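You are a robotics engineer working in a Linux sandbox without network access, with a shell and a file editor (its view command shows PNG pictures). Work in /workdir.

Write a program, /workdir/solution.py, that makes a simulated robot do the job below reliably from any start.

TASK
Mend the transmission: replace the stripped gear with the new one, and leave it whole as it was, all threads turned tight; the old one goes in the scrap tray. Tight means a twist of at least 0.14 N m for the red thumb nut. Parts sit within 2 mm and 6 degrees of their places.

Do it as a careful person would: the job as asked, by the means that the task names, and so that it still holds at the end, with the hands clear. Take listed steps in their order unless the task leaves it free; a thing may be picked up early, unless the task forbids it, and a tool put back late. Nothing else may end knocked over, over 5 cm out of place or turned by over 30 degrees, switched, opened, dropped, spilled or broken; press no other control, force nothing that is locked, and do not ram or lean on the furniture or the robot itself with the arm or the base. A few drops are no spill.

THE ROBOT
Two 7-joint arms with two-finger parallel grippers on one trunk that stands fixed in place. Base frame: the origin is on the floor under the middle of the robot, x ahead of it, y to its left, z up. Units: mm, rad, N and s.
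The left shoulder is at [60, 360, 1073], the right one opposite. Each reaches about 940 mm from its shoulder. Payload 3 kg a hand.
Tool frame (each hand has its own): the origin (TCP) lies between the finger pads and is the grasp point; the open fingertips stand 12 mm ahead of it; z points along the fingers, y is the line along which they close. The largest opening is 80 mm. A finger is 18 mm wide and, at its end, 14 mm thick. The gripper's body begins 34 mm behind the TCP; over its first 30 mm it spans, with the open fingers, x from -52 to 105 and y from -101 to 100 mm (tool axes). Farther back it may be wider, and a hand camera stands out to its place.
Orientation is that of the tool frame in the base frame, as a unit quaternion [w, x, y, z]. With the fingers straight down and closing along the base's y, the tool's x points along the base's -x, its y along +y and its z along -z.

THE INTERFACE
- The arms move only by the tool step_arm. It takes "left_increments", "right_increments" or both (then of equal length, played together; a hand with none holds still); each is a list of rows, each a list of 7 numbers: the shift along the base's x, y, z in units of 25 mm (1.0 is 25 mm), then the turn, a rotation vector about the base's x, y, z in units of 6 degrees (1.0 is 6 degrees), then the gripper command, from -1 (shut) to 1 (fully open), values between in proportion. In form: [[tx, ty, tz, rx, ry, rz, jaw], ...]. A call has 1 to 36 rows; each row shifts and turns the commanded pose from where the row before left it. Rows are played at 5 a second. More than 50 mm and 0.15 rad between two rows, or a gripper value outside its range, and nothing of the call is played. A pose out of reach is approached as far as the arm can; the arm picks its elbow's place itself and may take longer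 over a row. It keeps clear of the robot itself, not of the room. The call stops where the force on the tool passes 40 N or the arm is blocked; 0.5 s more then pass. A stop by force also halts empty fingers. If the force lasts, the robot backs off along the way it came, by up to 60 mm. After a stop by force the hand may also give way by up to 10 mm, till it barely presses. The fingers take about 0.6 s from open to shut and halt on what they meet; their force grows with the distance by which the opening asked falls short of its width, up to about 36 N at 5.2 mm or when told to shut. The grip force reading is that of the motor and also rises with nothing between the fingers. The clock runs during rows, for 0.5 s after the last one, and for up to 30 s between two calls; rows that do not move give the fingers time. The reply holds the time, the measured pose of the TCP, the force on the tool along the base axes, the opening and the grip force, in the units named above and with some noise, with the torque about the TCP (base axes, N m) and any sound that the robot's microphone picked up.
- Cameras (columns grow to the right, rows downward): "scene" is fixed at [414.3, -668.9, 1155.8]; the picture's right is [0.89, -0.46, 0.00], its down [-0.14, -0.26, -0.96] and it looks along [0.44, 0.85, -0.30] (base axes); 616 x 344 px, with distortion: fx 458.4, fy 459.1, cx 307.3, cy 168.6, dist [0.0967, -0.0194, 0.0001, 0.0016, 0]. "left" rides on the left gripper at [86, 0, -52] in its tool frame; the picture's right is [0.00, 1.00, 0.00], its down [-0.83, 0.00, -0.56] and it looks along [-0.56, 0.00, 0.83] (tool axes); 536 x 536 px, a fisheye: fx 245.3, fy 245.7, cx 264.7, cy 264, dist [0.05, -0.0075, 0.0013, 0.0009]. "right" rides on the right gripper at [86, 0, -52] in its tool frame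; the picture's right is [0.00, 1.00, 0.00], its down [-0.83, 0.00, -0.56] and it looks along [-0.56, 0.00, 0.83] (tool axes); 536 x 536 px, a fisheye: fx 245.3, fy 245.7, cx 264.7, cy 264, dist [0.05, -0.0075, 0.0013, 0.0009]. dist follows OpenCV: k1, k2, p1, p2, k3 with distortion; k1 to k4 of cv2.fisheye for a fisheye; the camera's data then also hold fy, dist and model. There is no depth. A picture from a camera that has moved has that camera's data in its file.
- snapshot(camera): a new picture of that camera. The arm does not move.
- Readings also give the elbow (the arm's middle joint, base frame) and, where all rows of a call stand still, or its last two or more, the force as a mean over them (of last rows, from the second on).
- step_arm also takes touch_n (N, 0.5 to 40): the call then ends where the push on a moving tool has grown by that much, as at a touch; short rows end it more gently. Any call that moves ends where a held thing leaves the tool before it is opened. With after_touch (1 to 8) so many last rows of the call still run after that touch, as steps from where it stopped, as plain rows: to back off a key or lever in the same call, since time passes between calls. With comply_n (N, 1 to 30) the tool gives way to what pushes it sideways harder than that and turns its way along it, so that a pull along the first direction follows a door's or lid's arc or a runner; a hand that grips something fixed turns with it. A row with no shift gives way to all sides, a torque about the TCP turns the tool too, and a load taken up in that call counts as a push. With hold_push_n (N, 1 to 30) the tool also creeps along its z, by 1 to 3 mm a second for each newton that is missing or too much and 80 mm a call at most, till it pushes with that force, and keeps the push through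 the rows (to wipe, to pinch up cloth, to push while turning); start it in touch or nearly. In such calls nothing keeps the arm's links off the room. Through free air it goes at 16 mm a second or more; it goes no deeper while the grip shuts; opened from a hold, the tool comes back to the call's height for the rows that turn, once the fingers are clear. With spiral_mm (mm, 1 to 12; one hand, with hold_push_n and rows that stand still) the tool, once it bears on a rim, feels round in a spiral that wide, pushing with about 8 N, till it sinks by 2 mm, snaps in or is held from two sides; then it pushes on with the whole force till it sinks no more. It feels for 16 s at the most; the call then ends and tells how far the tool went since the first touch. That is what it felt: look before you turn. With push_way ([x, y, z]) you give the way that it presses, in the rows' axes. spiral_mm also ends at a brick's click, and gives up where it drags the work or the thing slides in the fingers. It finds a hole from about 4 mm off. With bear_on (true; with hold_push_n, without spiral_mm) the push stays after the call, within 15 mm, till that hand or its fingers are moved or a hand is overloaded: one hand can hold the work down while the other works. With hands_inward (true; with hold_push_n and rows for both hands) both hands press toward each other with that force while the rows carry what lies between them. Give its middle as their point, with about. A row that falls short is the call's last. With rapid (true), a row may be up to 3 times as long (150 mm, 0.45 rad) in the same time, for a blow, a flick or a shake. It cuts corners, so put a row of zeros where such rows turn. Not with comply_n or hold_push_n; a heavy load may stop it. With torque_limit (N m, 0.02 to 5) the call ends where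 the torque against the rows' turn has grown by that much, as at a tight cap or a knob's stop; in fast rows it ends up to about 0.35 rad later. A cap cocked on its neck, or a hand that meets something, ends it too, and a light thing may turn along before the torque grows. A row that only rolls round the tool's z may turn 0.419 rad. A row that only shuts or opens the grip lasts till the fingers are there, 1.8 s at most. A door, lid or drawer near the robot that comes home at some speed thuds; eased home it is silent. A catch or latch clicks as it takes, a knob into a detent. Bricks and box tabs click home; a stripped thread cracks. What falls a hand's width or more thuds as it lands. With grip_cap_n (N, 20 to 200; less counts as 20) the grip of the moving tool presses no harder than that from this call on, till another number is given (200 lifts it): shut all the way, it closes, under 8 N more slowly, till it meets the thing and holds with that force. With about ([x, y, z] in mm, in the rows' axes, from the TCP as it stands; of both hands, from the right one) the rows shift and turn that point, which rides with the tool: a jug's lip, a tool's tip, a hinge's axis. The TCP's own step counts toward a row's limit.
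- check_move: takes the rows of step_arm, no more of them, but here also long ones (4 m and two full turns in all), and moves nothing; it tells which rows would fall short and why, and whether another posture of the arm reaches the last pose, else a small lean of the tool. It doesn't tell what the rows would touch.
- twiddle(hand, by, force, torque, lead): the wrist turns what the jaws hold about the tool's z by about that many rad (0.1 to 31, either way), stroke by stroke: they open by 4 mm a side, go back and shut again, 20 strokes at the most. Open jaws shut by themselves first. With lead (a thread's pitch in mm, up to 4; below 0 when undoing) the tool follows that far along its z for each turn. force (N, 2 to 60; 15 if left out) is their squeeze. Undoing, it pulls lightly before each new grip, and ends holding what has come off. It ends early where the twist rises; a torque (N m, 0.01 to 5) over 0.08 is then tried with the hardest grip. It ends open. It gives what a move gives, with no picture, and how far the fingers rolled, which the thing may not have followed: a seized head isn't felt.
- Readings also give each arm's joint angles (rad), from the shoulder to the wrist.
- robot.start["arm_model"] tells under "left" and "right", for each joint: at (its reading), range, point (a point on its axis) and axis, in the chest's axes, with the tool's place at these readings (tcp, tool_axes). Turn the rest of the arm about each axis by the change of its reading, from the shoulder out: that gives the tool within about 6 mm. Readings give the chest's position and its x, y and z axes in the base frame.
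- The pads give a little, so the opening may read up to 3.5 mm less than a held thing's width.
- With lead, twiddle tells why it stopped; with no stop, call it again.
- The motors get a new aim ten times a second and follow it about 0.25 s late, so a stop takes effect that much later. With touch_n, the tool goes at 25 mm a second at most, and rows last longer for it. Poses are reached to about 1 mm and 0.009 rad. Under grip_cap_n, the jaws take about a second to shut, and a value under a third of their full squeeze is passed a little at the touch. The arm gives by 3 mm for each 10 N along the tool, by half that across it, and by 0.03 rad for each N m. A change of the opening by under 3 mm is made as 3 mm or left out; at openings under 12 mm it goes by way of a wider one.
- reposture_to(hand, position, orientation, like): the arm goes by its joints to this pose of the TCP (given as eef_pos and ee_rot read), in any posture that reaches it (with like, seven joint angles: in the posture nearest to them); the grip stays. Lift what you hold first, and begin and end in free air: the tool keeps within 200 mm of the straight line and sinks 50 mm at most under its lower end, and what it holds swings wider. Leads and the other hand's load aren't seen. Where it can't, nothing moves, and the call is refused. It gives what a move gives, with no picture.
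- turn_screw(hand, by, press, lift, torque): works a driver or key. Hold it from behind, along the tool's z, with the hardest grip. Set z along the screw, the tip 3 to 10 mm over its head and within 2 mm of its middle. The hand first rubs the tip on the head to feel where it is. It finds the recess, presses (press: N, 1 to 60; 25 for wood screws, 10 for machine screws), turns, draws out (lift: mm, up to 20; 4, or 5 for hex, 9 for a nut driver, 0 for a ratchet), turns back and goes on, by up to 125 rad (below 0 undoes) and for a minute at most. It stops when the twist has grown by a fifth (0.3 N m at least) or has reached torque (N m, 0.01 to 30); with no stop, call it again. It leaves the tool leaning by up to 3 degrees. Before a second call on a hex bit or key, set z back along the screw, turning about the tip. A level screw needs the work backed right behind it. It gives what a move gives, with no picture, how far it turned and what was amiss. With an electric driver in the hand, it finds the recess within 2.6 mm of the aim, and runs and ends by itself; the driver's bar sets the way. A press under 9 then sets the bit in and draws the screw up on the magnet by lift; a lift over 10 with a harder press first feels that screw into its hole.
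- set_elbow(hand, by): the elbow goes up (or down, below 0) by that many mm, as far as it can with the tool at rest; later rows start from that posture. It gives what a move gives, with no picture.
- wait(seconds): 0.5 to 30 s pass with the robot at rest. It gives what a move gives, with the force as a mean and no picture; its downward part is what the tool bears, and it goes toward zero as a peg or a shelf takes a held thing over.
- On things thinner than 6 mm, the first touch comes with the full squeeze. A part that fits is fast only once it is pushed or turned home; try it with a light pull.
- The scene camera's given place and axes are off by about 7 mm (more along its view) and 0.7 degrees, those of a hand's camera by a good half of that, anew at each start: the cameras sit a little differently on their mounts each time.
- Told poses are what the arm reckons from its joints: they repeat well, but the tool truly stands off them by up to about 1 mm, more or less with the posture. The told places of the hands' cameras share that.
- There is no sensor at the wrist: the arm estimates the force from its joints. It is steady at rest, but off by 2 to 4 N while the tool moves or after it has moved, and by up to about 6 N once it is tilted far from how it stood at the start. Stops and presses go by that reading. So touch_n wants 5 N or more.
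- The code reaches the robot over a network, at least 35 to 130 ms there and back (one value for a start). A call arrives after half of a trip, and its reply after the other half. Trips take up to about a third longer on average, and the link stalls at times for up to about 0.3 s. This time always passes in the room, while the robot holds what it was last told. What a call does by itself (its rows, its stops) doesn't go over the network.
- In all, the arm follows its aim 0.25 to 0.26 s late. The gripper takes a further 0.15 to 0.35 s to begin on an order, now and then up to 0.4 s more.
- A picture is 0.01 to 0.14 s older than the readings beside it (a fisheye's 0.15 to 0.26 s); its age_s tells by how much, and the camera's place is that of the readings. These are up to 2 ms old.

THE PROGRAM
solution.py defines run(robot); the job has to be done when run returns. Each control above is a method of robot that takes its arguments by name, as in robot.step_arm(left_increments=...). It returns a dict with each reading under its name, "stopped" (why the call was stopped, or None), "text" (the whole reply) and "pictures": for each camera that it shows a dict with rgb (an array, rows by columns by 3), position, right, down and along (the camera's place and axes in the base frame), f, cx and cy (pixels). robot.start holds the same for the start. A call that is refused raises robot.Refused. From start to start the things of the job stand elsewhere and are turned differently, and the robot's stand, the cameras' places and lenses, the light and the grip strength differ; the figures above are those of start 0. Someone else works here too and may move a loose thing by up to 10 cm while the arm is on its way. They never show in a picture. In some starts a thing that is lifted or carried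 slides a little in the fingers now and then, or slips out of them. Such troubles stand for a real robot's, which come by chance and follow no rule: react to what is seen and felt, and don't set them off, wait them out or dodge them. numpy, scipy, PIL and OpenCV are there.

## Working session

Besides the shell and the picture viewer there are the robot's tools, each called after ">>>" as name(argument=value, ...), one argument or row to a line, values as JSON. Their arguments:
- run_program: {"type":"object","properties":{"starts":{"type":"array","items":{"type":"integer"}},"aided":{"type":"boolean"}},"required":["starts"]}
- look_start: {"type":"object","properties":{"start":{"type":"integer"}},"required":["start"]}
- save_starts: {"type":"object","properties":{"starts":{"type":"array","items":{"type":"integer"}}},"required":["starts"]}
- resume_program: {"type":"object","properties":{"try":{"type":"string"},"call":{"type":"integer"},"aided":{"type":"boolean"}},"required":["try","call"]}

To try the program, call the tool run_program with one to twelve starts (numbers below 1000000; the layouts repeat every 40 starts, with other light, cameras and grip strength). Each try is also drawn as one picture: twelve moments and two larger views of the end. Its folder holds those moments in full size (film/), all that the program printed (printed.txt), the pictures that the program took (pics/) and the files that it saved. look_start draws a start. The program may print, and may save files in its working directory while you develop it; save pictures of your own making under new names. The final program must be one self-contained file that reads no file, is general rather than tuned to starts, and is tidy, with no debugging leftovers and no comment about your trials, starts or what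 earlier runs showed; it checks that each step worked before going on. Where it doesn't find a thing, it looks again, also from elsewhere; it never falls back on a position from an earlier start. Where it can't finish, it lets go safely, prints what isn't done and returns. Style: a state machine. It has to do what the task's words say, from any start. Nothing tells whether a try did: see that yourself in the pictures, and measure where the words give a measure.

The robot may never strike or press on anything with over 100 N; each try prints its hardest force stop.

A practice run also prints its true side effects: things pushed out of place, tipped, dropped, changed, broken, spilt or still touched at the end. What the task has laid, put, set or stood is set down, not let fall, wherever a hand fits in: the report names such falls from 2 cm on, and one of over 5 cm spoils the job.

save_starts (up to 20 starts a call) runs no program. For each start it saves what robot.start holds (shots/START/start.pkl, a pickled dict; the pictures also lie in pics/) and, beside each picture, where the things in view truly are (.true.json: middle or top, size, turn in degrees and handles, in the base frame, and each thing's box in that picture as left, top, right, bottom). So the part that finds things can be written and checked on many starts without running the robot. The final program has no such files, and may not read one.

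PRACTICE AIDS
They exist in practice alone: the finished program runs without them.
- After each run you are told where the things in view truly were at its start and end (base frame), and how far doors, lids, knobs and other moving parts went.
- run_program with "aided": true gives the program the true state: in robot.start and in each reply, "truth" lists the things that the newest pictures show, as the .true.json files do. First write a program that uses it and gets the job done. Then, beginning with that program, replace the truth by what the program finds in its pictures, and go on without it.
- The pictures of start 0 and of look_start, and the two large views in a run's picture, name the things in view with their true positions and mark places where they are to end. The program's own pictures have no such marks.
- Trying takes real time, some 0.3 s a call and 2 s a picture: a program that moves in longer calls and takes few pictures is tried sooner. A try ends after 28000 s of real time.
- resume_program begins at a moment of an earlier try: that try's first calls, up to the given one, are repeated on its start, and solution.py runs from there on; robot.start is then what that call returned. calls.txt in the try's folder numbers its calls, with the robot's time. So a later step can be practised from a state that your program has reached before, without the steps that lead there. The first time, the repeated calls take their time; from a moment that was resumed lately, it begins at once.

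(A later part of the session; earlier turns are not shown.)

>>> run_program(
  starts=[3,4,5,6,7,8,9,10,11,12,13,31],
  aided=true,
)

```text
start 3: the program ran to its end; ended at 699 s after 317 calls; force stops 0; side effects: none; picture: runs/021_start3/film.png
truly, at the start (base frame, mm): new gear middle [800.0, -130.0, 759.0], turned -90.0 degrees; pressure plate middle [785.0, 50.0, 828.0], turned -90.0 degrees; red thumb nut middle [785.0, 50.0, 841.0], turned -90.0 degrees; clear gear hood middle [785.0, 40.0, 828.0], turned -90.0 degrees; stripped gear middle [785.0, 50.0, 818.0], turned -90.0 degrees; spur scrap top [800.0, 245.0, 752.0], turned -90.0 degrees; scrap tray middle [800.0, 245.0, 760.0], turned -90.0 degrees; transmission middle [785.0, 52.0, 797.0], turned -90.0 degrees; repair board middle [790.0, 50.0, 753.0], turned -90.0 degrees
truly, at the end (base frame, mm): new gear middle [781.0, 51.0, 818.0], turned 85.0 degrees; pressure plate middle [782.0, 51.0, 828.0], turned -95.0 degrees; red thumb nut middle [781.0, 51.0, 841.0], turned -159.0 degrees; clear gear hood middle [780.0, 42.0, 828.0], turned -94.0 degrees; stripped gear middle [802.0, 245.0, 756.0], turned 0.0 degrees; spur scrap top [800.0, 245.0, 752.0], turned -90.0 degrees; transmission middle [781.0, 53.0, 797.0], turned -94.0 degrees; repair board middle [790.0, 50.0, 753.0], turned -90.0 degrees; scrap tray middle [800.0, 245.0, 760.0], turned -90.0 degrees
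al new [-0.6  0.3 12.2] dyaw 179.4 tilt 0 w 53.6 t 435.2 call 205
   MOVE left [782.7  53.6 895. ] err [-1.9 -0.4 -4.4] None False
  mounted new [  0.   0. 814.] 179.0 0 box [783.0, 55.0, 797.0] -90.0
  inhand grip plate [-0.  -0.1 16.2] dyaw -88.9 tilt 0 w 17.1 t 450.6 call 220
  inhand lift plate [-0.1 -0.1 15.7] dyaw -88.9 tilt 0 w 17.1 t 452.2 call 222
  inhand up plate [ 0.7 -0.4 15.6] dyaw -88.9 tilt 0 w 17.1 t 454.3 call 224
  inhand above plate [ 0.8 -0.3 15.7] dyaw -88.9 tilt 0 w 17.1 t 456.3 call 226
  inhand entry plate [ 0.6 -0.3 15.7] dyaw -89.5 tilt 0 w 17.1 t 459.1 call 230
   MOVE left [783.6  53.3 834.7] err [ 0.4 -0.4  3.3] None False
  insert plate short 0.3 err [ 0.4 -0.4] [-2.1  0.1  4.9] False
   MOVE left [784.   52.9 895. ] err [-0.5  0.1 -3.1] None False
  mounted plate [  0.   0. 822.] 1.0 0 box [783.0, 55.0, 797.0] -90.0
  inhand grip nut [-0.2  0.2 12.9] dyaw -91.5 tilt 0 w 21.3 t 478.1 call 247
  inhand lift nut [-0.6 -0.1 13.3] dyaw -91.5 tilt 0 w 21.3 t 479.9 call 249
  inhand up nut [-1.  -0.5 12.6] dyaw -91.5 tilt 0 w 21.3 t 481.9 call 251
  inhand above nut [-0.8  0.4 12.6] dyaw -91.8 tilt 1 w 21.3 t 483.8 call 253
  inhand entry nut [-0.6 -0.3 13.1] dyaw -91.7 tilt 0 w 21.3 t 487.4 call 258
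   MOVE left [782.4  53.2 849.6] err [-0.3 -0.3  2.9] None False
  insert nut short -0.1 err [-0.3 -0.3] [-3.4 -0.8  4.9] False
  twiddle 19.722 None [783.1  52.8 849.2] 34.6 554.4 [783.0, 53.0, 844.0] -53.0
  twiddle 15.533 None [782.   52.3 846.9] 34.4 614.0 [782.0, 52.0, 841.0] 134.0
  twiddle 3.211 the twist at the wrist rose to the torque asked for [780.8  51.3 845.1] 34.0 647.2 [781.0, 51.0, 841.0] -50.0
  tighten 0.14 0.32 0.18 -57.0 -93.0 [780.7  51.9 846.5]
  tighten 0.25 0.38 0.13 -65.0 -94.0 [780.3  51.7 846.4]
  inhand grip hood [-0.1  0.3 45. ] dyaw -90.7 tilt 0 w 33.8 t 677.2 call 297
  inhand lift hood [-0.3  0.2 45.3] dyaw -90.7 tilt 0 w 33.8 t 678.9 call 299
  inhand up hood [ 0.5  0.1 45.5] dyaw -90.7 tilt 0 w 33.8 t 680.7 call 301
  inhand above hood [ 0.3  0.1 45.7] dyaw -89.8 tilt 0 w 33.8 t 683.0 call 303
  inhand entry hood [-0.1 -0.1 44.8] dyaw -89.9 tilt 0 w 33.8 t 687.9 call 308
  insert hood short 0.9 err [ 0.3 -0. ] [-0.9  0.5  1. ] True
   HEARD snap t 692.9 call 310
  push -1.5 [-12.6   5.3  26.4]
  eased -1.4 [-6.   1.3  8.8]
   MOVE left [781.8  51.  895. ] err [-0.8  0.1 -4.7] None False
  mounted hood [-1.62922315e-01  9.70768603e-01  8.02000000e+02] 0.0 0 box [781.0, 53.0, 797.0] -94.0
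DONE 699.1 317

start 4: the program ran to its end; ended at 718 s after 316 calls; force stops 0; side effects: none; picture: runs/021_start4/film.png
truly, at the start (base frame, mm): new gear middle [800.0, -230.0, 759.0], turned -90.0 degrees; pressure plate middle [785.0, -50.0, 828.0], turned -90.0 degrees; red thumb nut middle [785.0, -50.0, 841.0], turned -90.0 degrees; clear gear hood middle [785.0, -60.0, 828.0], turned -90.0 degrees; stripped gear middle [785.0, -50.0, 818.0], turned -90.0 degrees; spur scrap top [800.0, 145.0, 752.0], turned -90.0 degrees; transmission middle [785.0, -48.0, 797.0], turned -90.0 degrees; repair board middle [790.0, -50.0, 753.0], turned -90.0 degrees; scrap tray middle [800.0, 145.0, 760.0], turned -90.0 degrees
truly, at the end (base frame, mm): new gear middle [785.0, -50.0, 818.0], turned -93.0 degrees; pressure plate middle [785.0, -50.0, 828.0], turned -93.0 degrees; red thumb nut middle [785.0, -50.0, 841.0], turned 19.0 degrees; clear gear hood middle [785.0, -60.0, 828.0], turned -91.0 degrees; stripped gear middle [800.0, 146.0, 756.0], turned -180.0 degrees; spur scrap top [800.0, 145.0, 752.0], turned -90.0 degrees; transmission middle [785.0, -48.0, 797.0], turned -91.0 degrees; repair board middle [790.0, -50.0, 753.0], turned -90.0 degrees; scrap tray middle [800.0, 145.0, 760.0], turned -90.0 degrees
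 0.0 0 box [785.0, -48.0, 797.0] -90.0
  inhand grip plate [-0.5 -0.6 16.9] dyaw -89.2 tilt 0 w 17.1 t 448.6 call 224
  inhand lift plate [-0.7 -0.1 17.6] dyaw -89.2 tilt 0 w 17.1 t 450.3 call 226
  inhand up plate [ 0.5  0.  16.2] dyaw -89.2 tilt 0 w 17.1 t 452.5 call 228
  inhand above plate [-0.4 -0.8 16.8] dyaw -89.8 tilt 0 w 17.1 t 454.7 call 230
  inhand entry plate [ 0.6  0.2 16.5] dyaw -89.8 tilt 1 w 17.1 t 456.9 call 233
  insert plate short 22.6 err [-0.3  0.1] [ 0.4 -2.1  1.7] True
  spiral -0.5 [-0.2  0.2] stopped in row 2 (right hand): it sank and bears again, or is held from two sides; the commanded pose is now the measured one stopped in row 2 (right hand): it sank and bears again, or is held from two sides; the commanded pose is now the measured one
  inhand spiral plate [ 0.5 -0.1 16.3] dyaw -89.3 tilt 0 w 17.1 t 464.3 call 237
  mounted plate [  0.   0. 822.] 1.0 0 box [785.0, -48.0, 797.0] -90.0
  inhand grip nut [-0.3 -0.1 11.7] dyaw 84.3 tilt 0 w 21.1 t 482.6 call 255
  inhand lift nut [ 0.3  0.3 11.9] dyaw 84.3 tilt 0 w 21.1 t 484.5 call 257
  inhand up nut [-0.1 -0.5 12. ] dyaw 84.3 tilt 0 w 21.1 t 486.6 call 259
  inhand above nut [-0.3 -0.4 11.9] dyaw 84.8 tilt 0 w 21.1 t 488.6 call 261
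  inhand entry nut [-0.2 -0.1 12.7] dyaw 84.3 tilt 0 w 21.1 t 491.2 call 264
  insert nut short -0.3 err [-0.2  0. ] [-0.6 -0.9  1.4] True
  twiddle 17.279 None [784.6 -50.  849. ] 34.3 555.2 [785.0, -50.0, 844.0] -98.0
  twiddle 15.533 None [785.1 -49.7 846. ] 34.0 616.9 [785.0, -50.0, 841.0] 86.0
  twiddle 6.597 the twist at the wrist rose to the torque asked for [785.5 -49.4 844.4] 33.0 664.5 [785.0, -49.0, 841.0] 122.0
  tighten 0.1 0.18 0.08 120.0 -91.0 [785.  -49.7 846.6]
  tighten 0.23 -0.03 -0.26 110.0 -91.0 [785.  -48.9 847.1]
  inhand grip hood [-0.4  0.3 44.9] dyaw -90.2 tilt 0 w 33.9 t 697.7 call 299
  inhand lift hood [-0.1 -0.1 45. ] dyaw -90.2 tilt 0 w 33.9 t 699.5 call 301
  inhand up hood [-0.2  0.5 44.9] dyaw -90.2 tilt 0 w 33.9 t 701.5 call 303
  inhand above hood [-0.2  0.8 46.1] dyaw -90.2 tilt 0 w 33.9 t 703.9 call 305
  inhand entry hood [-0.6  0.8 46. ] dyaw -90.3 tilt 0 w 33.9 t 706.7 call 307
  insert hood short 0.2 err [0.3 0.5] [-0.3 -0.8  3.2] True
   HEARD snap t 711.8 call 309
  push -1.4 [-12.9  -4.   26.5]
  eased -1.5 [-2.7 -0.7  6.1]
   MOVE right [784.5 -50.  895. ] err [ 0.3 -1.3 -2.9] None False
  mounted hood [ 2.09428877e-01 -1.82765812e-03  8.02000000e+02] 0.0 0 box [785.0, -48.0, 797.0] -91.0
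DONE 717.8 316

start 5: the program ran to its end; ended at 695 s after 328 calls; force stops 0; side effects: none; picture: runs/021_start5/film.png
truly, at the start (base frame, mm): new gear middle [800.0, -230.0, 759.0], turned -90.0 degrees; pressure plate middle [785.0, -50.0, 828.0], turned -90.0 degrees; red thumb nut middle [785.0, -50.0, 841.0], turned -90.0 degrees; clear gear hood middle [785.0, -60.0, 828.0], turned -90.0 degrees; stripped gear middle [785.0, -50.0, 818.0], turned -90.0 degrees; spur scrap top [800.0, 145.0, 752.0], turned -90.0 degrees; scrap tray middle [800.0, 145.0, 760.0], turned -90.0 degrees; transmission middle [785.0, -48.0, 797.0], turned -90.0 degrees; repair board middle [790.0, -50.0, 753.0], turned -90.0 degrees
truly, at the end (base frame, mm): new gear middle [785.0, -50.0, 818.0], turned -94.0 degrees; pressure plate middle [785.0, -50.0, 828.0], turned -95.0 degrees; red thumb nut middle [784.0, -50.0, 841.0], turned 20.0 degrees; clear gear hood middle [784.0, -59.0, 828.0], turned -93.0 degrees; stripped gear middle [800.0, 145.0, 756.0], turned -179.0 degrees; spur scrap top [800.0, 145.0, 752.0], turned -90.0 degrees; transmission middle [784.0, -48.0, 797.0], turned -93.0 degrees; repair board middle [790.0, -50.0, 753.0], turned -90.0 degrees; scrap tray middle [800.0, 145.0, 760.0], turned -90.0 degrees; transmission leaflet middle [1140.0, 73.0, 873.0], turned -80.0 degrees
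hand up new [ 0.   0.4 11.8] dyaw -179.7 tilt 1 w 53.5 t 409.2 call 199
  inhand above new [-0.8 -0.2 12.1] dyaw -179.8 tilt 0 w 53.5 t 411.9 call 201
  inhand entry new [-0.1 -0.7 12.6] dyaw -179.8 tilt 1 w 53.5 t 416.6 call 206
   MOVE right [782.4 -50.1 823.1] err [0.6 0.  3. ] None False
  insert new short 0.0 err [0.6 0. ] [-0.6  0.8  4. ] False
  mounted new [  0.   0. 814.] 0.0 0 box [783.0, -48.0, 797.0] -90.0
  inhand grip plate [ 0.2 -0.2 16.6] dyaw -90.1 tilt 0 w 17.1 t 439.1 call 227
  inhand lift plate [-0.4 -0.7 16.7] dyaw -90.1 tilt 1 w 17.1 t 440.8 call 229
  inhand up plate [ 0.3 -0.6 15.8] dyaw -90.1 tilt 1 w 17.1 t 442.9 call 231
  inhand above plate [ 0.6 -0.6 16.1] dyaw -90.1 tilt 1 w 17.1 t 445.0 call 233
  inhand entry plate [-0.2  0.2 17. ] dyaw -90.1 tilt 1 w 17.1 t 448.0 call 237
  insert plate short 0.3 err [0.1 0.3] [3.  1.2 2.2] True
  mounted plate [  0.   0. 822.] -1.0 0 box [783.0, -48.0, 797.0] -90.0
  inhand grip nut [ 0.1 -0.1 13.2] dyaw 85.3 tilt 0 w 21.1 t 472.1 call 260
  inhand lift nut [ 0.4 -0.4 13.3] dyaw 85.5 tilt 1 w 21.1 t 473.8 call 262
  inhand up nut [ 0.6 -0.1 13.5] dyaw 85.5 tilt 0 w 21.1 t 476.0 call 264
  inhand above nut [ 0.5 -1.1 13.6] dyaw 85.8 tilt 0 w 21.1 t 477.9 call 266
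  inhand entry nut [ 0.7 -0.2 13.3] dyaw 85.9 tilt 1 w 21.1 t 479.3 call 268
  insert nut short -0.6 err [0.  0.2] [1.2 1.7 2.9] True
  twiddle 17.279 None [782.7 -49.9 850.8] 34.3 545.1 [783.0, -51.0, 844.0] -95.0
  twiddle 15.533 None [782.7 -50.6 847. ] 34.3 604.9 [783.0, -51.0, 841.0] 92.0
  twiddle 5.009 the twist at the wrist rose to the torque asked for [782.9 -50.3 846.5] 34.2 640.0 [783.0, -51.0, 841.0] 134.0
  tighten 0.16 0.18 0.02 124.0 -93.0 [783.5 -51.6 846.4]
  tighten 0.24 0.3 0.06 113.0 -93.0 [783.2 -50.5 847.5]
  inhand grip hood [-0.   0.1 45.4] dyaw -89.8 tilt 0 w 33.9 t 672.7 call 307
  inhand lift hood [ 0.5  0.4 46.5] dyaw -89.7 tilt 1 w 33.9 t 674.4 call 309
  inhand up hood [ 0.1  0.4 44.7] dyaw -89.7 tilt 0 w 33.9 t 676.3 call 311
  inhand above hood [ 0.5 -0.1 45.1] dyaw -89.3 tilt 0 w 33.9 t 678.6 call 313
  inhand entry hood [ 0.  -0.4 45.7] dyaw -89.2 tilt 0 w 33.9 t 682.2 call 316
  insert hood short 1.4 err [0.8 0.1] [1.  2.  2.2] True
   HEARD snap t 689.0 call 321
  push -1.4 [-9.1 -1.5 25.4]
  eased -1.4 [1.3 1.9 8.3]
   MOVE right [784.7 -49.5 895. ] err [-1.1 -0.4 -2.5] None False
  mounted hood [6.28031475e-01 9.83554417e-01 8.02000000e+02] 0.0 0 box [784.0, -48.0, 797.0] -93.0
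DONE 694.9 328

start 6: the program ran to its end; ended at 720 s after 339 calls; force stops 0; side effects: none; picture: runs/021_start6/film.png
truly, at the start (base frame, mm): new gear middle [800.0, -230.0, 759.0], turned -90.0 degrees; pressure plate middle [785.0, -50.0, 828.0], turned -90.0 degrees; red thumb nut middle [785.0, -50.0, 841.0], turned -90.0 degrees; clear gear hood middle [785.0, -60.0, 828.0], turned -90.0 degrees; stripped gear middle [785.0, -50.0, 818.0], turned -90.0 degrees; spur scrap top [800.0, 145.0, 752.0], turned -90.0 degrees; transmission middle [785.0, -48.0, 797.0], turned -90.0 degrees; repair board middle [790.0, -50.0, 753.0], turned -90.0 degrees; scrap tray middle [800.0, 145.0, 760.0], turned -90.0 degrees
truly, at the end (base frame, mm): new gear middle [784.0, -50.0, 818.0], turned -92.0 degrees; pressure plate middle [784.0, -50.0, 828.0], turned -93.0 degrees; red thumb nut middle [784.0, -49.0, 841.0], turned 14.0 degrees; clear gear hood middle [784.0, -59.0, 828.0], turned -91.0 degrees; stripped gear middle [799.0, 144.0, 756.0], turned -179.0 degrees; spur scrap top [800.0, 143.0, 752.0], turned -90.0 degrees; transmission middle [784.0, -47.0, 797.0], turned -91.0 degrees; repair board middle [790.0, -50.0, 753.0], turned -90.0 degrees; scrap tray middle [800.0, 143.0, 760.0], turned -90.0 degrees; transmission leaflet middle [1085.0, -125.0, 873.0], turned -92.0 degrees
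] [-0.4  0.6  3.2] False
  mounted new [  0.   0. 814.] 0.0 0 box [784.0, -47.0, 797.0] -90.0
  inhand grip plate [-1.5 -0.5 16.2] dyaw -88.7 tilt 0 w 17.0 t 435.3 call 215
  inhand lift plate [-1.4 -0.1 15.2] dyaw -89.0 tilt 0 w 17.0 t 437.0 call 217
  inhand up plate [-1.2 -0.5 14.5] dyaw -89.0 tilt 0 w 17.0 t 439.2 call 219
  inhand above plate [-1.1 -0.1 16. ] dyaw -89.1 tilt 0 w 17.0 t 441.3 call 221
  inhand entry plate [-0.7  0.  15.3] dyaw -89.0 tilt 0 w 17.0 t 445.0 call 226
   MOVE right [783.3 -49.  835. ] err [-0.4  0.1  2.6] None False
  insert plate short -0.4 err [-0.4  0.1] [1.3 0.4 2.2] False
   MOVE right [783.2 -48.6 895. ] err [-0.4 -1.1 -1.8] None False
  mounted plate [  0.  -1. 822.] 0.0 0 box [784.0, -47.0, 797.0] -90.0
  inhand grip nut [-1.5 -0.  11.6] dyaw 84.0 tilt 0 w 21.1 t 469.3 call 249
  inhand lift nut [-1.2 -0.1 12.3] dyaw 84.0 tilt 0 w 21.1 t 471.0 call 251
  inhand up nut [-0.9 -0.5 12.5] dyaw 84.0 tilt 1 w 21.1 t 473.1 call 253
  inhand above nut [-1.3 -0.7 13.5] dyaw 84.0 tilt 1 w 21.1 t 475.0 call 255
  inhand entry nut [-1.  -0.  12.1] dyaw 84.1 tilt 1 w 21.1 t 479.0 call 260
  insert nut short -1.6 err [ 0.  -0.1] [0.5 0.3 2.7] False
  twiddle 17.279 None [784.3 -49.5 849.5] 34.0 544.6 [784.0, -49.0, 844.0] -100.0
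  twiddle 15.533 None [784.2 -49.1 846.7] 34.0 605.0 [784.0, -49.0, 841.0] 85.0
  twiddle 5.253 the twist at the wrist rose to the torque asked for [784.2 -49.5 845.9] 32.9 640.4 [784.0, -49.0, 841.0] 126.0
  tighten 0.12 0.06 -0.06 120.0 -90.0 [784.9 -49.  846.8]
  tighten 0.16 0.27 0.11 110.0 -90.0 [784.9 -48.6 846.5]
  tighten 0.19 0.17 -0.02 106.0 -90.0 [784.8 -49.6 844.5]
  tighten 0.02 -0.01 -0.03 106.0 -91.0 [784.1 -48.7 846.2]
  tighten 0.23 0.22 -0.01 105.0 -91.0 [783.8 -49.6 846. ]
  inhand grip hood [ 0.6  0.7 44.6] dyaw -90.0 tilt 0 w 34.0 t 696.6 call 320
  inhand lift hood [ 0.5  0.4 45.2] dyaw -90.0 tilt 0 w 34.0 t 698.3 call 322
  inhand up hood [ 0.8  0.  44.7] dyaw -90.0 tilt 0 w 34.0 t 700.5 call 324
  inhand above hood [ 1.2  0.3 45.6] dyaw -89.9 tilt 0 w 34.0 t 702.9 call 326
  inhand entry hood [ 1.2  0.3 45.1] dyaw -89.9 tilt 0 w 34.0 t 707.4 call 330
  insert hood short 0.5 err [0.  0.6] [-0.5  1.   0.3] True
   HEARD snap t 712.7 call 332
  push -1.6 [-13.4  -3.2  25.8]
  eased -1.4 [-4.9  0.9  7.4]
   MOVE right [785.7 -49.5 895. ] err [-0.6 -1.  -4.3] None False
  mounted hood [ 2.09428877e-01 -1.82765812e-03  8.02000000e+02] 0.0 0 box [784.0, -47.0, 797.0] -91.0
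DONE 720.0 339

start 7: the program ran to its end; ended at 652 s after 283 calls; force stops 6, the hardest at 47 N; side effects: none; picture: runs/021_start7/film.png
truly, at the start (base frame, mm): new gear middle [750.0, -330.0, 759.0], turned -90.0 degrees; pressure plate middle [735.0, -150.0, 828.0], turned -90.0 degrees; red thumb nut middle [735.0, -150.0, 841.0], turned -90.0 degrees; clear gear hood middle [735.0, -160.0, 828.0], turned -90.0 degrees; stripped gear middle [735.0, -150.0, 818.0], turned -90.0 degrees; spur scrap top [750.0, 45.0, 752.0], turned -90.0 degrees; scrap tray middle [750.0, 45.0, 760.0], turned -90.0 degrees; transmission middle [735.0, -148.0, 797.0], turned -90.0 degrees; repair board middle [740.0, -150.0, 753.0], turned -90.0 degrees
truly, at the end (base frame, mm): new gear middle [734.0, -152.0, 818.0], turned -136.0 degrees; pressure plate middle [734.0, -152.0, 828.0], turned -137.0 degrees; red thumb nut middle [734.0, -152.0, 841.0], turned -12.0 degrees; clear gear hood middle [727.0, -158.0, 828.0], turned -135.0 degrees; stripped gear middle [750.0, 44.0, 756.0], turned -150.0 degrees; spur scrap top [750.0, 45.0, 752.0], turned -90.0 degrees; transmission middle [736.0, -150.0, 797.0], turned -135.0 degrees; repair board middle [740.0, -150.0, 753.0], turned -90.0 degrees; scrap tray middle [750.0, 45.0, 760.0], turned -90.0 degrees; transmission leaflet middle [1062.0, -167.0, 873.0], turned -89.0 degrees
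3.4 t 355.0 call 161
  inhand entry new [ 0.5  0.6 13.8] dyaw -179.4 tilt 2 w 53.4 t 358.9 call 165
   MOVE right [ 735.6 -149.5  824.6] err [-0.4 -0.6  2.2] None False
  insert new short -0.8 err [-0.4 -0.6] [ 2.4 -1.3  3.6] False
   MOVE right [ 735.2 -150.4  895. ] err [-0.5 -0.1 -2.9] None False
  mounted new [  0.   0. 814.] 0.0 0 box [735.0, -148.0, 797.0] -90.0
  inhand grip plate [ 0.3  0.2 16.2] dyaw -90.5 tilt 0 w 17.1 t 377.6 call 181
  inhand lift plate [ 0.2  0.5 15.5] dyaw -90.5 tilt 0 w 17.1 t 379.4 call 183
  inhand up plate [-0.3 -0.  15.4] dyaw -90.5 tilt 0 w 17.1 t 381.5 call 185
  inhand above plate [ 0.2  0.4 16.1] dyaw -89.5 tilt 0 w 17.1 t 383.6 call 187
  inhand entry plate [ 0.  -0.3 16.2] dyaw -90.1 tilt 0 w 17.1 t 387.6 call 192
   MOVE right [ 735.  -149.7  835.1] err [ 0.4 -0.9  2.7] None False
  insert plate short -0.3 err [ 0.4 -0.9] [ 0.7 -0.6  3.9] False
  mounted plate [  0.   0. 822.] 0.0 0 box [735.0, -148.0, 797.0] -90.0
  inhand grip nut [ 0.1 -0.  13.1] dyaw 91.2 tilt 0 w 21.0 t 406.9 call 209
  inhand lift nut [ 0.  -0.1 12.4] dyaw 91.2 tilt 0 w 21.0 t 408.6 call 211
  inhand up nut [-0.3  0.6 12.7] dyaw 91.3 tilt 1 w 21.0 t 410.7 call 213
  inhand above nut [-0.1  0.3 13.9] dyaw 90.7 tilt 0 w 21.0 t 412.7 call 215
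  inhand entry nut [ 0.1  0.4 12.7] dyaw 90.7 tilt 0 w 21.0 t 416.6 call 220
  insert nut short -1.2 err [-0.3  0. ] [-1.5 -0.6  3.1] False
  twiddle 17.453 None [ 734.9 -151.5  849.5] 34.5 483.8 [735.0, -151.0, 844.0] -96.0
  twiddle 15.708 None [ 735.4 -151.7  845.7] 33.9 545.0 [735.0, -152.0, 841.0] 93.0
  twiddle 8.063 the twist at the wrist rose to the torque asked for [ 734.4 -151.7  844.2] 33.0 593.5 [734.0, -152.0, 841.0] 130.0
  tighten 0.04 0.09 0.05 129.0 -135.0 [ 733.5 -151.8  846.5]
  tighten 0.22 0.21 -0.01 123.0 -135.0 [ 734.  -151.7  847.3]
  inhand grip hood [-1.1  0.2 45.3] dyaw -89.9 tilt 0 w 33.9 t 629.2 call 263
  inhand lift hood [-0.8  0.4 44.9] dyaw -89.9 tilt 0 w 33.9 t 630.9 call 265
  inhand up hood [-1.   0.4 44.8] dyaw -90.0 tilt 0 w 33.9 t 632.9 call 267
  inhand above hood [-1.5  0.5 45.8] dyaw -90.3 tilt 0 w 33.9 t 635.4 call 269
  inhand entry hood [-0.8  0.3 44.9] dyaw -90.3 tilt 0 w 33.9 t 638.3 call 271
  insert hood short 0.4 err [ 0.8 -0.2] [ 2.8 -1.8  2.1] True
   HEARD snap t 645.8 call 276
  push -1.5 [-8.  -5.2 25.4]
  eased -1.5 [ 1.7 -1.7  4.3]
  mounted hood [-5.14718626e-01  4.85281374e-01  8.02000000e+02] 0.0 0 box [736.0, -150.0, 797.0] -135.0
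DONE 652.1 283

start 8: the program ran to its end; ended at 696 s after 332 calls; force stops 0; side effects: none; picture: runs/021_start8/film.png
truly, at the start (base frame, mm): new gear middle [750.0, -180.0, 759.0], turned -90.0 degrees; pressure plate middle [735.0, 0.0, 828.0], turned -90.0 degrees; red thumb nut middle [735.0, 0.0, 841.0], turned -90.0 degrees; clear gear hood middle [735.0, -10.0, 828.0], turned -90.0 degrees; stripped gear middle [735.0, 0.0, 818.0], turned -90.0 degrees; spur scrap top [750.0, 195.0, 752.0], turned -90.0 degrees; scrap tray middle [750.0, 195.0, 760.0], turned -90.0 degrees; transmission middle [735.0, 2.0, 797.0], turned -90.0 degrees
truly, at the end (base frame, mm): new gear middle [733.0, -1.0, 818.0], turned -92.0 degrees; pressure plate middle [733.0, -1.0, 828.0], turned -93.0 degrees; red thumb nut middle [733.0, -1.0, 841.0], turned -10.0 degrees; clear gear hood middle [733.0, -11.0, 828.0], turned -91.0 degrees; stripped gear middle [751.0, 195.0, 756.0], turned -179.0 degrees; spur scrap top [750.0, 195.0, 752.0], turned -90.0 degrees; transmission middle [733.0, 1.0, 797.0], turned -91.0 degrees; repair board middle [740.0, 0.0, 753.0], turned -90.0 degrees; scrap tray middle [750.0, 195.0, 760.0], turned -90.0 degrees; transmission leaflet middle [1062.0, 90.0, 873.0], turned -92.0 degrees
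t 1 w 53.2 t 400.1 call 196
  inhand entry new [ 0.4  0.3 12.5] dyaw -180.0 tilt 1 w 53.2 t 404.6 call 201
   MOVE right [7.343e+02 3.000e-01 8.235e+02] err [-0.1  0.2  3.1] None False
  insert new short 0.1 err [-0.1  0.2] [ 0.1 -0.5  4.9] False
  mounted new [  0.   0. 814.] 0.0 0 box [734.0, 2.0, 797.0] -90.0
  inhand grip plate [-0.6  0.5 16.7] dyaw -90.0 tilt 0 w 16.8 t 428.2 call 224
  inhand lift plate [-0.5  0.3 16.2] dyaw -90.0 tilt 0 w 16.8 t 429.9 call 226
  inhand up plate [-1.   0.6 15.6] dyaw -90.0 tilt 0 w 16.8 t 431.9 call 228
  inhand above plate [-0.5  0.3 15.8] dyaw -89.1 tilt 1 w 16.8 t 434.1 call 230
  inhand entry plate [-1.   0.6 15.7] dyaw -89.8 tilt 0 w 16.8 t 437.7 call 235
  insert plate short 0.3 err [ 0.4 -0.2] [-0.3 -0.9  2.4] True
  mounted plate [  0.   0. 822.] 0.0 0 box [734.0, 2.0, 797.0] -90.0
  inhand grip nut [-0.2  0.6 11.4] dyaw 86.9 tilt 0 w 21.2 t 458.8 call 255
  inhand lift nut [ 0.1  0.4 11.5] dyaw 57.9 tilt 1 w 21.2 t 460.5 call 257
  inhand up nut [-0.2  0.8 11.7] dyaw 58.0 tilt 0 w 21.2 t 462.8 call 259
  inhand above nut [-1.   0.1 11.7] dyaw 57.9 tilt 1 w 21.2 t 464.8 call 261
  inhand entry nut [-1.   0.4 12. ] dyaw 58.0 tilt 1 w 21.2 t 468.5 call 266
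   MOVE right [ 7.330e+02 -5.000e-01  8.487e+02] err [-0.2 -0.4  2.6] None False
  insert nut short -0.4 err [-0.2 -0.4] [-1.3 -0.7  5.4] False
  twiddle 17.279 None [ 7.337e+02 -6.000e-01  8.503e+02] 34.4 535.6 [734.0, 0.0, 844.0] -123.0
  twiddle 15.533 None [733.5  -1.4 848.3] 34.4 599.1 [733.0, -1.0, 842.0] 66.0
  twiddle 5.707 the twist at the wrist rose to the torque asked for [732.8  -1.  847.3] 34.0 635.6 [733.0, -1.0, 841.0] 101.0
  tighten 0.19 0.15 -0.04 90.0 -90.0 [732.3  -1.  845.7]
  tighten 0.22 0.26 0.04 81.0 -91.0 [732.5  -1.2 846.7]
  inhand grip hood [ 0.4  1.6 44.6] dyaw -90.1 tilt 0 w 34.0 t 672.1 call 309
  inhand lift hood [-0.2  1.  44.7] dyaw -90.1 tilt 0 w 34.0 t 673.7 call 311
  inhand up hood [ 0.2  1.5 44.8] dyaw -90.1 tilt 0 w 34.0 t 675.6 call 313
  inhand above hood [ 0.8  0.8 44.4] dyaw -90.1 tilt 0 w 34.0 t 677.8 call 315
  inhand entry hood [ 0.   0.6 44.4] dyaw -90.1 tilt 0 w 34.0 t 682.9 call 320
  insert hood short 1.3 err [0.4 0.1] [ 0.3 -1.   1.5] True
   HEARD snap t 690.0 call 325
  push -1.5 [-7.8 -4.6 25.7]
  eased -1.5 [-1.4 -0.1  6.6]
   MOVE right [733.3  -1.9 895. ] err [-0.6 -0.3 -3.2] None False
  mounted hood [ 2.09428877e-01 -1.82765812e-03  8.02000000e+02] 0.0 0 box [733.0, 1.0, 797.0] -91.0
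DONE 696.0 332

start 9: the program ran to its end; ended at 748 s after 355 calls; force stops 0; side effects: none; picture: runs/021_start9/film.png
truly, at the start (base frame, mm): new gear middle [750.0, -230.0, 759.0], turned -90.0 degrees; pressure plate middle [735.0, -50.0, 828.0], turned -90.0 degrees; red thumb nut middle [735.0, -50.0, 841.0], turned -90.0 degrees; clear gear hood middle [735.0, -60.0, 828.0], turned -90.0 degrees; stripped gear middle [735.0, -50.0, 818.0], turned -90.0 degrees; spur scrap top [750.0, 145.0, 752.0], turned -90.0 degrees; scrap tray middle [750.0, 145.0, 760.0], turned -90.0 degrees; transmission middle [735.0, -48.0, 797.0], turned -90.0 degrees
truly, at the end (base frame, mm): new gear middle [734.0, -50.0, 818.0], turned -94.0 degrees; pressure plate middle [734.0, -50.0, 828.0], turned -97.0 degrees; red thumb nut middle [734.0, -50.0, 841.0], turned 21.0 degrees; clear gear hood middle [733.0, -59.0, 828.0], turned -93.0 degrees; stripped gear middle [751.0, 145.0, 756.0], turned 178.0 degrees; spur scrap top [750.0, 145.0, 752.0], turned -90.0 degrees; transmission middle [734.0, -48.0, 797.0], turned -93.0 degrees; repair board middle [740.0, -50.0, 753.0], turned -90.0 degrees; scrap tray middle [750.0, 145.0, 760.0], turned -90.0 degrees; transmission leaflet middle [1047.0, -66.0, 873.0], turned -87.0 degrees
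47.0, 797.0] -91.0
  inhand grip plate [-0.4  0.5 15.5] dyaw -91.9 tilt 0 w 17.0 t 446.0 call 223
  inhand lift plate [-0.9  1.  15.5] dyaw -91.9 tilt 0 w 17.0 t 447.8 call 225
  inhand up plate [-0.9  0.6 15.6] dyaw -91.9 tilt 0 w 17.0 t 450.0 call 227
  inhand above plate [ 0.1  0.4 16.3] dyaw -91.9 tilt 0 w 17.0 t 452.2 call 229
  inhand entry plate [-0.2  1.4 16. ] dyaw -91.9 tilt 0 w 17.0 t 453.6 call 231
  insert plate short -0.6 err [ 0.2 -0. ] [-1.  -0.7  0. ] True
  mounted plate [ 3.49048129e-02 -1.00030461e+00  8.22000000e+02] -1.0 0 box [735.0, -47.0, 797.0] -91.0
  inhand grip nut [ 0.3  1.1 13.2] dyaw 92.2 tilt 0 w 21.2 t 476.0 call 251
  inhand lift nut [-0.1  1.1 12.9] dyaw 92.2 tilt 0 w 21.2 t 477.8 call 253
  inhand up nut [-0.1  0.4 13.2] dyaw 92.2 tilt 0 w 21.2 t 480.0 call 255
  inhand above nut [ 0.5  0.8 13.1] dyaw 92.2 tilt 1 w 21.2 t 482.0 call 257
  inhand entry nut [ 0.2  0.8 12.7] dyaw 91.7 tilt 0 w 21.2 t 484.4 call 260
  insert nut short -0.5 err [ 0.1 -0.2] [-1.5  0.1  0.2] True
  twiddle 17.279 None [735.7 -49.9 850.6] 34.3 549.4 [736.0, -49.0, 844.0] -86.0
  twiddle 15.708 None [735.7 -50.3 849.5] 33.8 611.7 [736.0, -50.0, 842.0] 105.0
  twiddle 5.027 the twist at the wrist rose to the torque asked for [735.8 -50.6 848.3] 33.7 648.4 [735.0, -50.0, 841.0] 145.0
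  tighten 0.08 0.18 0.1 141.0 -91.0 [735.4 -50.4 846. ]
  tighten 0.11 0.33 0.22 139.0 -91.0 [735.3 -50.1 845.5]
  tighten 0.17 0.29 0.12 129.0 -91.0 [735.5 -49.7 845.4]
  tighten 0.2 0.19 -0.01 119.0 -91.0 [734.5 -50.3 844.8]
  tighten 0.19 0.3 0.11 115.0 -92.0 [734.1 -50.  847. ]
  tighten 0.01 0.01 0.0 115.0 -93.0 [734.6 -49.8 845.3]
  tighten 0.25 0.25 0.0 114.0 -93.0 [734.9 -49.4 847.2]
  inhand grip hood [ 0.7  1.4 44.9] dyaw -90.8 tilt 0 w 33.8 t 723.7 call 333
  inhand lift hood [ 0.9  1.2 45.2] dyaw -90.8 tilt 0 w 33.8 t 725.4 call 335
  inhand up hood [ 0.2  1.2 45.4] dyaw -90.8 tilt 1 w 33.8 t 727.4 call 337
  inhand above hood [ 0.4  1.5 45. ] dyaw -90.7 tilt 0 w 33.8 t 730.0 call 339
  inhand entry hood [ 0.6  1.7 45.3] dyaw -90.7 tilt 0 w 33.8 t 734.5 call 343
   MOVE right [734.5 -51.9 844. ] err [0.  0.8 3.8] None False
  insert hood short 0.8 err [0.  0.8] [-4.2  0.7  2.9] False
   HEARD snap t 741.9 call 348
  push -1.1 [-13.6  -2.9  24.7]
  eased -1.2 [-3.8  1.   4.3]
   MOVE right [734.2 -50.8 895. ] err [ 0.2 -1.1 -4.3] None False
  mounted hood [-3.71968525e-01  9.83554417e-01  8.02000000e+02] 0.0 0 box [734.0, -48.0, 797.0] -93.0
DONE 748.0 355

start 10: the program ran to its end; ended at 710 s after 318 calls; force stops 0; side effects: none; picture: runs/021_start10/film.png
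truly, at the start (base frame, mm): new gear middle [750.0, -280.0, 759.0], turned -90.0 degrees; pressure plate middle [735.0, -100.0, 828.0], turned -90.0 degrees; red thumb nut middle [735.0, -100.0, 841.0], turned -90.0 degrees; clear gear hood middle [735.0, -110.0, 828.0], turned -90.0 degrees; stripped gear middle [735.0, -100.0, 818.0], turned -90.0 degrees; spur scrap top [750.0, 95.0, 752.0], turned -90.0 degrees; scrap tray middle [750.0, 95.0, 760.0], turned -90.0 degrees; transmission middle [735.0, -98.0, 797.0], turned -90.0 degrees; repair board middle [740.0, -100.0, 753.0], turned -90.0 degrees
truly, at the end (base frame, mm): new gear middle [731.0, -106.0, 818.0], turned -93.0 degrees; pressure plate middle [730.0, -106.0, 828.0], turned -95.0 degrees; red thumb nut middle [731.0, -105.0, 841.0], turned 20.0 degrees; clear gear hood middle [731.0, -115.0, 828.0], turned -92.0 degrees; stripped gear middle [750.0, 91.0, 756.0], turned -180.0 degrees; spur scrap top [750.0, 95.0, 752.0], turned -90.0 degrees; transmission middle [731.0, -103.0, 797.0], turned -92.0 degrees; repair board middle [740.0, -100.0, 753.0], turned -90.0 degrees; scrap tray middle [750.0, 95.0, 760.0], turned -90.0 degrees; transmission leaflet middle [1073.0, -30.0, 873.0], turned -99.0 degrees
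e [-0.5 -0.2 15.4] dyaw -89.9 tilt 0 w 17.0 t 423.8 call 224
  inhand up plate [ 0.   0.2 15.8] dyaw -89.9 tilt 0 w 17.0 t 425.8 call 226
  inhand above plate [-0.1  0.2 16.6] dyaw -90.1 tilt 1 w 17.0 t 427.9 call 228
  inhand entry plate [-0.3 -0.1 16.1] dyaw -90.1 tilt 0 w 17.0 t 430.6 call 232
  insert plate short 8.9 err [0.1 0.2] [ 0.4 -0.4 -0.2] True
  spiral -0.5 [-4.4 -3.5] stopped in row 2 (right hand): it sank and bears again, or is held from two sides; the commanded pose is now the measured one stopped in row 2 (right hand): it sank and bears again, or is held from two sides; the commanded pose is now the measured one
   MOVED new [-4. -3.  0.] yaw -90.0 -90.0 tilt 0 at spiral_plate 440.0 call 235
   MOVED box [-4. -3.  0.] yaw -90.0 -91.0 tilt 0 at spiral_plate 440.0 call 235
  inhand spiral plate [ 0.4  0.4 16.1] dyaw -89.7 tilt 0 w 17.0 t 440.0 call 235
  mounted plate [-9.65095187e-01 -3.04609687e-04  8.22000000e+02] 1.0 0 box [731.0, -102.0, 797.0] -91.0
  inhand grip nut [-0.1  0.2 12.5] dyaw 86.8 tilt 0 w 21.1 t 451.8 call 248
  inhand lift nut [-0.   0.2 12.6] dyaw 86.8 tilt 0 w 21.1 t 453.4 call 250
  inhand up nut [-0.   0.3 11.7] dyaw 86.8 tilt 0 w 21.1 t 455.4 call 252
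  inhand above nut [-0.3  0.4 12.3] dyaw 86.8 tilt 0 w 21.1 t 457.3 call 254
  inhand entry nut [ 0.7  0.3 12.8] dyaw 86.8 tilt 0 w 21.1 t 460.9 call 259
  insert nut short -0.2 err [-0.4 -0.1] [-0.9  0.8  1.8] True
  twiddle 17.453 None [ 731.7 -104.2  848. ] 34.3 527.8 [731.0, -104.0, 844.0] -102.0
  twiddle 15.708 None [ 731.8 -105.   845. ] 34.3 589.2 [731.0, -104.0, 841.0] 79.0
  twiddle 7.33 the twist at the wrist rose to the torque asked for [ 730.8 -105.4  844.3] 33.9 657.4 [731.0, -105.0, 841.0] 126.0
  tighten 0.18 0.29 0.11 123.0 -92.0 [ 730.6 -105.1  846.3]
  tighten 0.27 0.42 0.15 112.0 -92.0 [ 731.4 -105.3  847.2]
  inhand grip hood [-0.3  1.2 45.4] dyaw -90.5 tilt 0 w 33.9 t 687.5 call 297
  inhand lift hood [ 0.3  0.9 46.3] dyaw -90.5 tilt 1 w 33.9 t 689.1 call 299
  inhand up hood [-0.5  1.  45.6] dyaw -90.0 tilt 0 w 33.9 t 690.9 call 301
  inhand above hood [ 0.1  0.6 45.4] dyaw -90.3 tilt 1 w 33.9 t 693.3 call 303
  inhand entry hood [-0.4  1.  45.8] dyaw -90.3 tilt 1 w 33.9 t 698.2 call 308
  insert hood short 1.0 err [0.7 0.4] [0.9 0.7 1.4] True
   HEARD snap t 703.8 call 311
  push -1.3 [-6.9 -2.8 26.2]
  eased -1.3 [0.8 1.9 6.3]
  mounted hood [ 4.18793960e-01 -7.31007577e-03  8.02000000e+02] 0.0 0 box [731.0, -103.0, 797.0] -92.0
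DONE 709.7 318

start 11: the program ran to its end; ended at 687 s after 324 calls; force stops 0; side effects: none; picture: runs/021_start11/film.png
truly, at the start (base frame, mm): new gear middle [750.0, -280.0, 759.0], turned -90.0 degrees; pressure plate middle [735.0, -100.0, 828.0], turned -90.0 degrees; red thumb nut middle [735.0, -100.0, 841.0], turned -90.0 degrees; clear gear hood middle [735.0, -110.0, 828.0], turned -90.0 degrees; stripped gear middle [735.0, -100.0, 818.0], turned -90.0 degrees; spur scrap top [750.0, 95.0, 752.0], turned -90.0 degrees; scrap tray middle [750.0, 95.0, 760.0], turned -90.0 degrees; transmission middle [735.0, -98.0, 797.0], turned -90.0 degrees; repair board middle [740.0, -100.0, 753.0], turned -90.0 degrees
truly, at the end (base frame, mm): new gear middle [736.0, -101.0, 818.0], turned -92.0 degrees; pressure plate middle [736.0, -101.0, 828.0], turned -93.0 degrees; red thumb nut middle [735.0, -101.0, 841.0], turned 20.0 degrees; clear gear hood middle [735.0, -110.0, 828.0], turned -91.0 degrees; stripped gear middle [749.0, 95.0, 756.0], turned 179.0 degrees; spur scrap top [750.0, 95.0, 752.0], turned -90.0 degrees; transmission middle [735.0, -99.0, 797.0], turned -91.0 degrees; repair board middle [740.0, -100.0, 753.0], turned -90.0 degrees; scrap tray middle [750.0, 95.0, 760.0], turned -90.0 degrees; transmission leaflet middle [1032.0, -126.0, 873.0], turned -88.0 degrees
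4 12.6] dyaw -179.8 tilt 2 w 53.3 t 401.6 call 200
   MOVE right [734.5 -99.5 823.5] err [ 0.1 -0.4  2.6] None False
  insert new short -0.4 err [ 0.1 -0.4] [-1.6 -0.1  4.5] False
   MOVE right [734.5 -99.9 895. ] err [-0.2  0.  -3.2] None False
  mounted new [  0.   0. 814.] 0.0 0 box [735.0, -98.0, 797.0] -90.0
  inhand grip plate [ 1.4  0.1 16.4] dyaw -89.7 tilt 0 w 17.1 t 425.3 call 223
  inhand lift plate [ 0.9 -0.1 15.8] dyaw -89.7 tilt 0 w 17.1 t 426.9 call 225
  inhand up plate [ 1.   0.  16.5] dyaw -89.5 tilt 1 w 17.1 t 428.9 call 227
  inhand above plate [ 1.3 -0.6 16.1] dyaw -90.2 tilt 0 w 17.1 t 430.9 call 229
  inhand entry plate [ 1.1  0.6 16. ] dyaw -89.7 tilt 1 w 17.1 t 432.9 call 232
  insert plate short -0.2 err [-0.7  0.6] [1.  0.7 1.2] True
  mounted plate [  0.   0. 822.] 0.0 0 box [735.0, -98.0, 797.0] -90.0
  inhand grip nut [ 0.4  0.2 12.6] dyaw 93.3 tilt 0 w 21.1 t 454.7 call 253
  inhand lift nut [ 0.8 -0.  12.7] dyaw 93.3 tilt 0 w 21.1 t 456.3 call 255
  inhand up nut [ 0.4  0.6 12.7] dyaw 93.3 tilt 0 w 21.1 t 458.4 call 257
  inhand above nut [ 1.2  0.7 12.5] dyaw 93.8 tilt 1 w 21.1 t 460.2 call 259
  inhand entry nut [-0.  -0.2 12.3] dyaw 93.9 tilt 0 w 21.1 t 462.4 call 262
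   MOVE right [735.  -99.8 849.5] err [ 0.4 -0.6  2.7] None False
  insert nut short -0.3 err [ 0.4 -0.6] [-3.3  0.6  4.3] False
  twiddle 17.453 None [ 735.  -101.1  850.4] 34.1 529.7 [735.0, -101.0, 844.0] -91.0
  twiddle 15.533 None [ 735.1 -101.   848. ] 33.8 593.1 [735.0, -101.0, 842.0] 104.0
  twiddle 5.707 the twist at the wrist rose to the torque asked for [ 734.8 -100.8  847.5] 33.8 629.9 [735.0, -101.0, 841.0] 133.0
  tighten 0.2 0.12 -0.08 122.0 -91.0 [ 735.4 -100.4  846.1]
  tighten 0.32 0.16 -0.16 111.0 -91.0 [ 735.1 -101.   847.4]
  inhand grip hood [ 0.4  0.4 45.1] dyaw -89.8 tilt 0 w 33.8 t 664.7 call 303
  inhand lift hood [ 0.4  0.2 45.4] dyaw -89.8 tilt 0 w 33.8 t 666.3 call 305
  inhand up hood [ 0.   0.6 45.4] dyaw -89.8 tilt 0 w 33.8 t 668.1 call 307
  inhand above hood [ 0.1  0.3 46. ] dyaw -90.1 tilt 1 w 33.8 t 670.4 call 309
  inhand entry hood [ 0.2  1.  45.4] dyaw -90.1 tilt 0 w 33.8 t 673.8 call 312
  insert hood short 0.4 err [0.1 0.5] [ 2.   2.6 -0.5] True
   HEARD snap t 681.1 call 317
  push -1.4 [-11.6  -0.2  24.9]
  eased -1.4 [-1.4  2.5  5.4]
   MOVE right [ 735.7 -100.8  895. ] err [-0.6 -1.2 -3.2] None False
  mounted hood [2.09428877e-01 9.98172342e-01 8.02000000e+02] 0.0 0 box [735.0, -99.0, 797.0] -91.0
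DONE 686.9 324

start 12: the program ran to its end; ended at 662 s after 295 calls; force stops 0; side effects: none; picture: runs/021_start12/film.png
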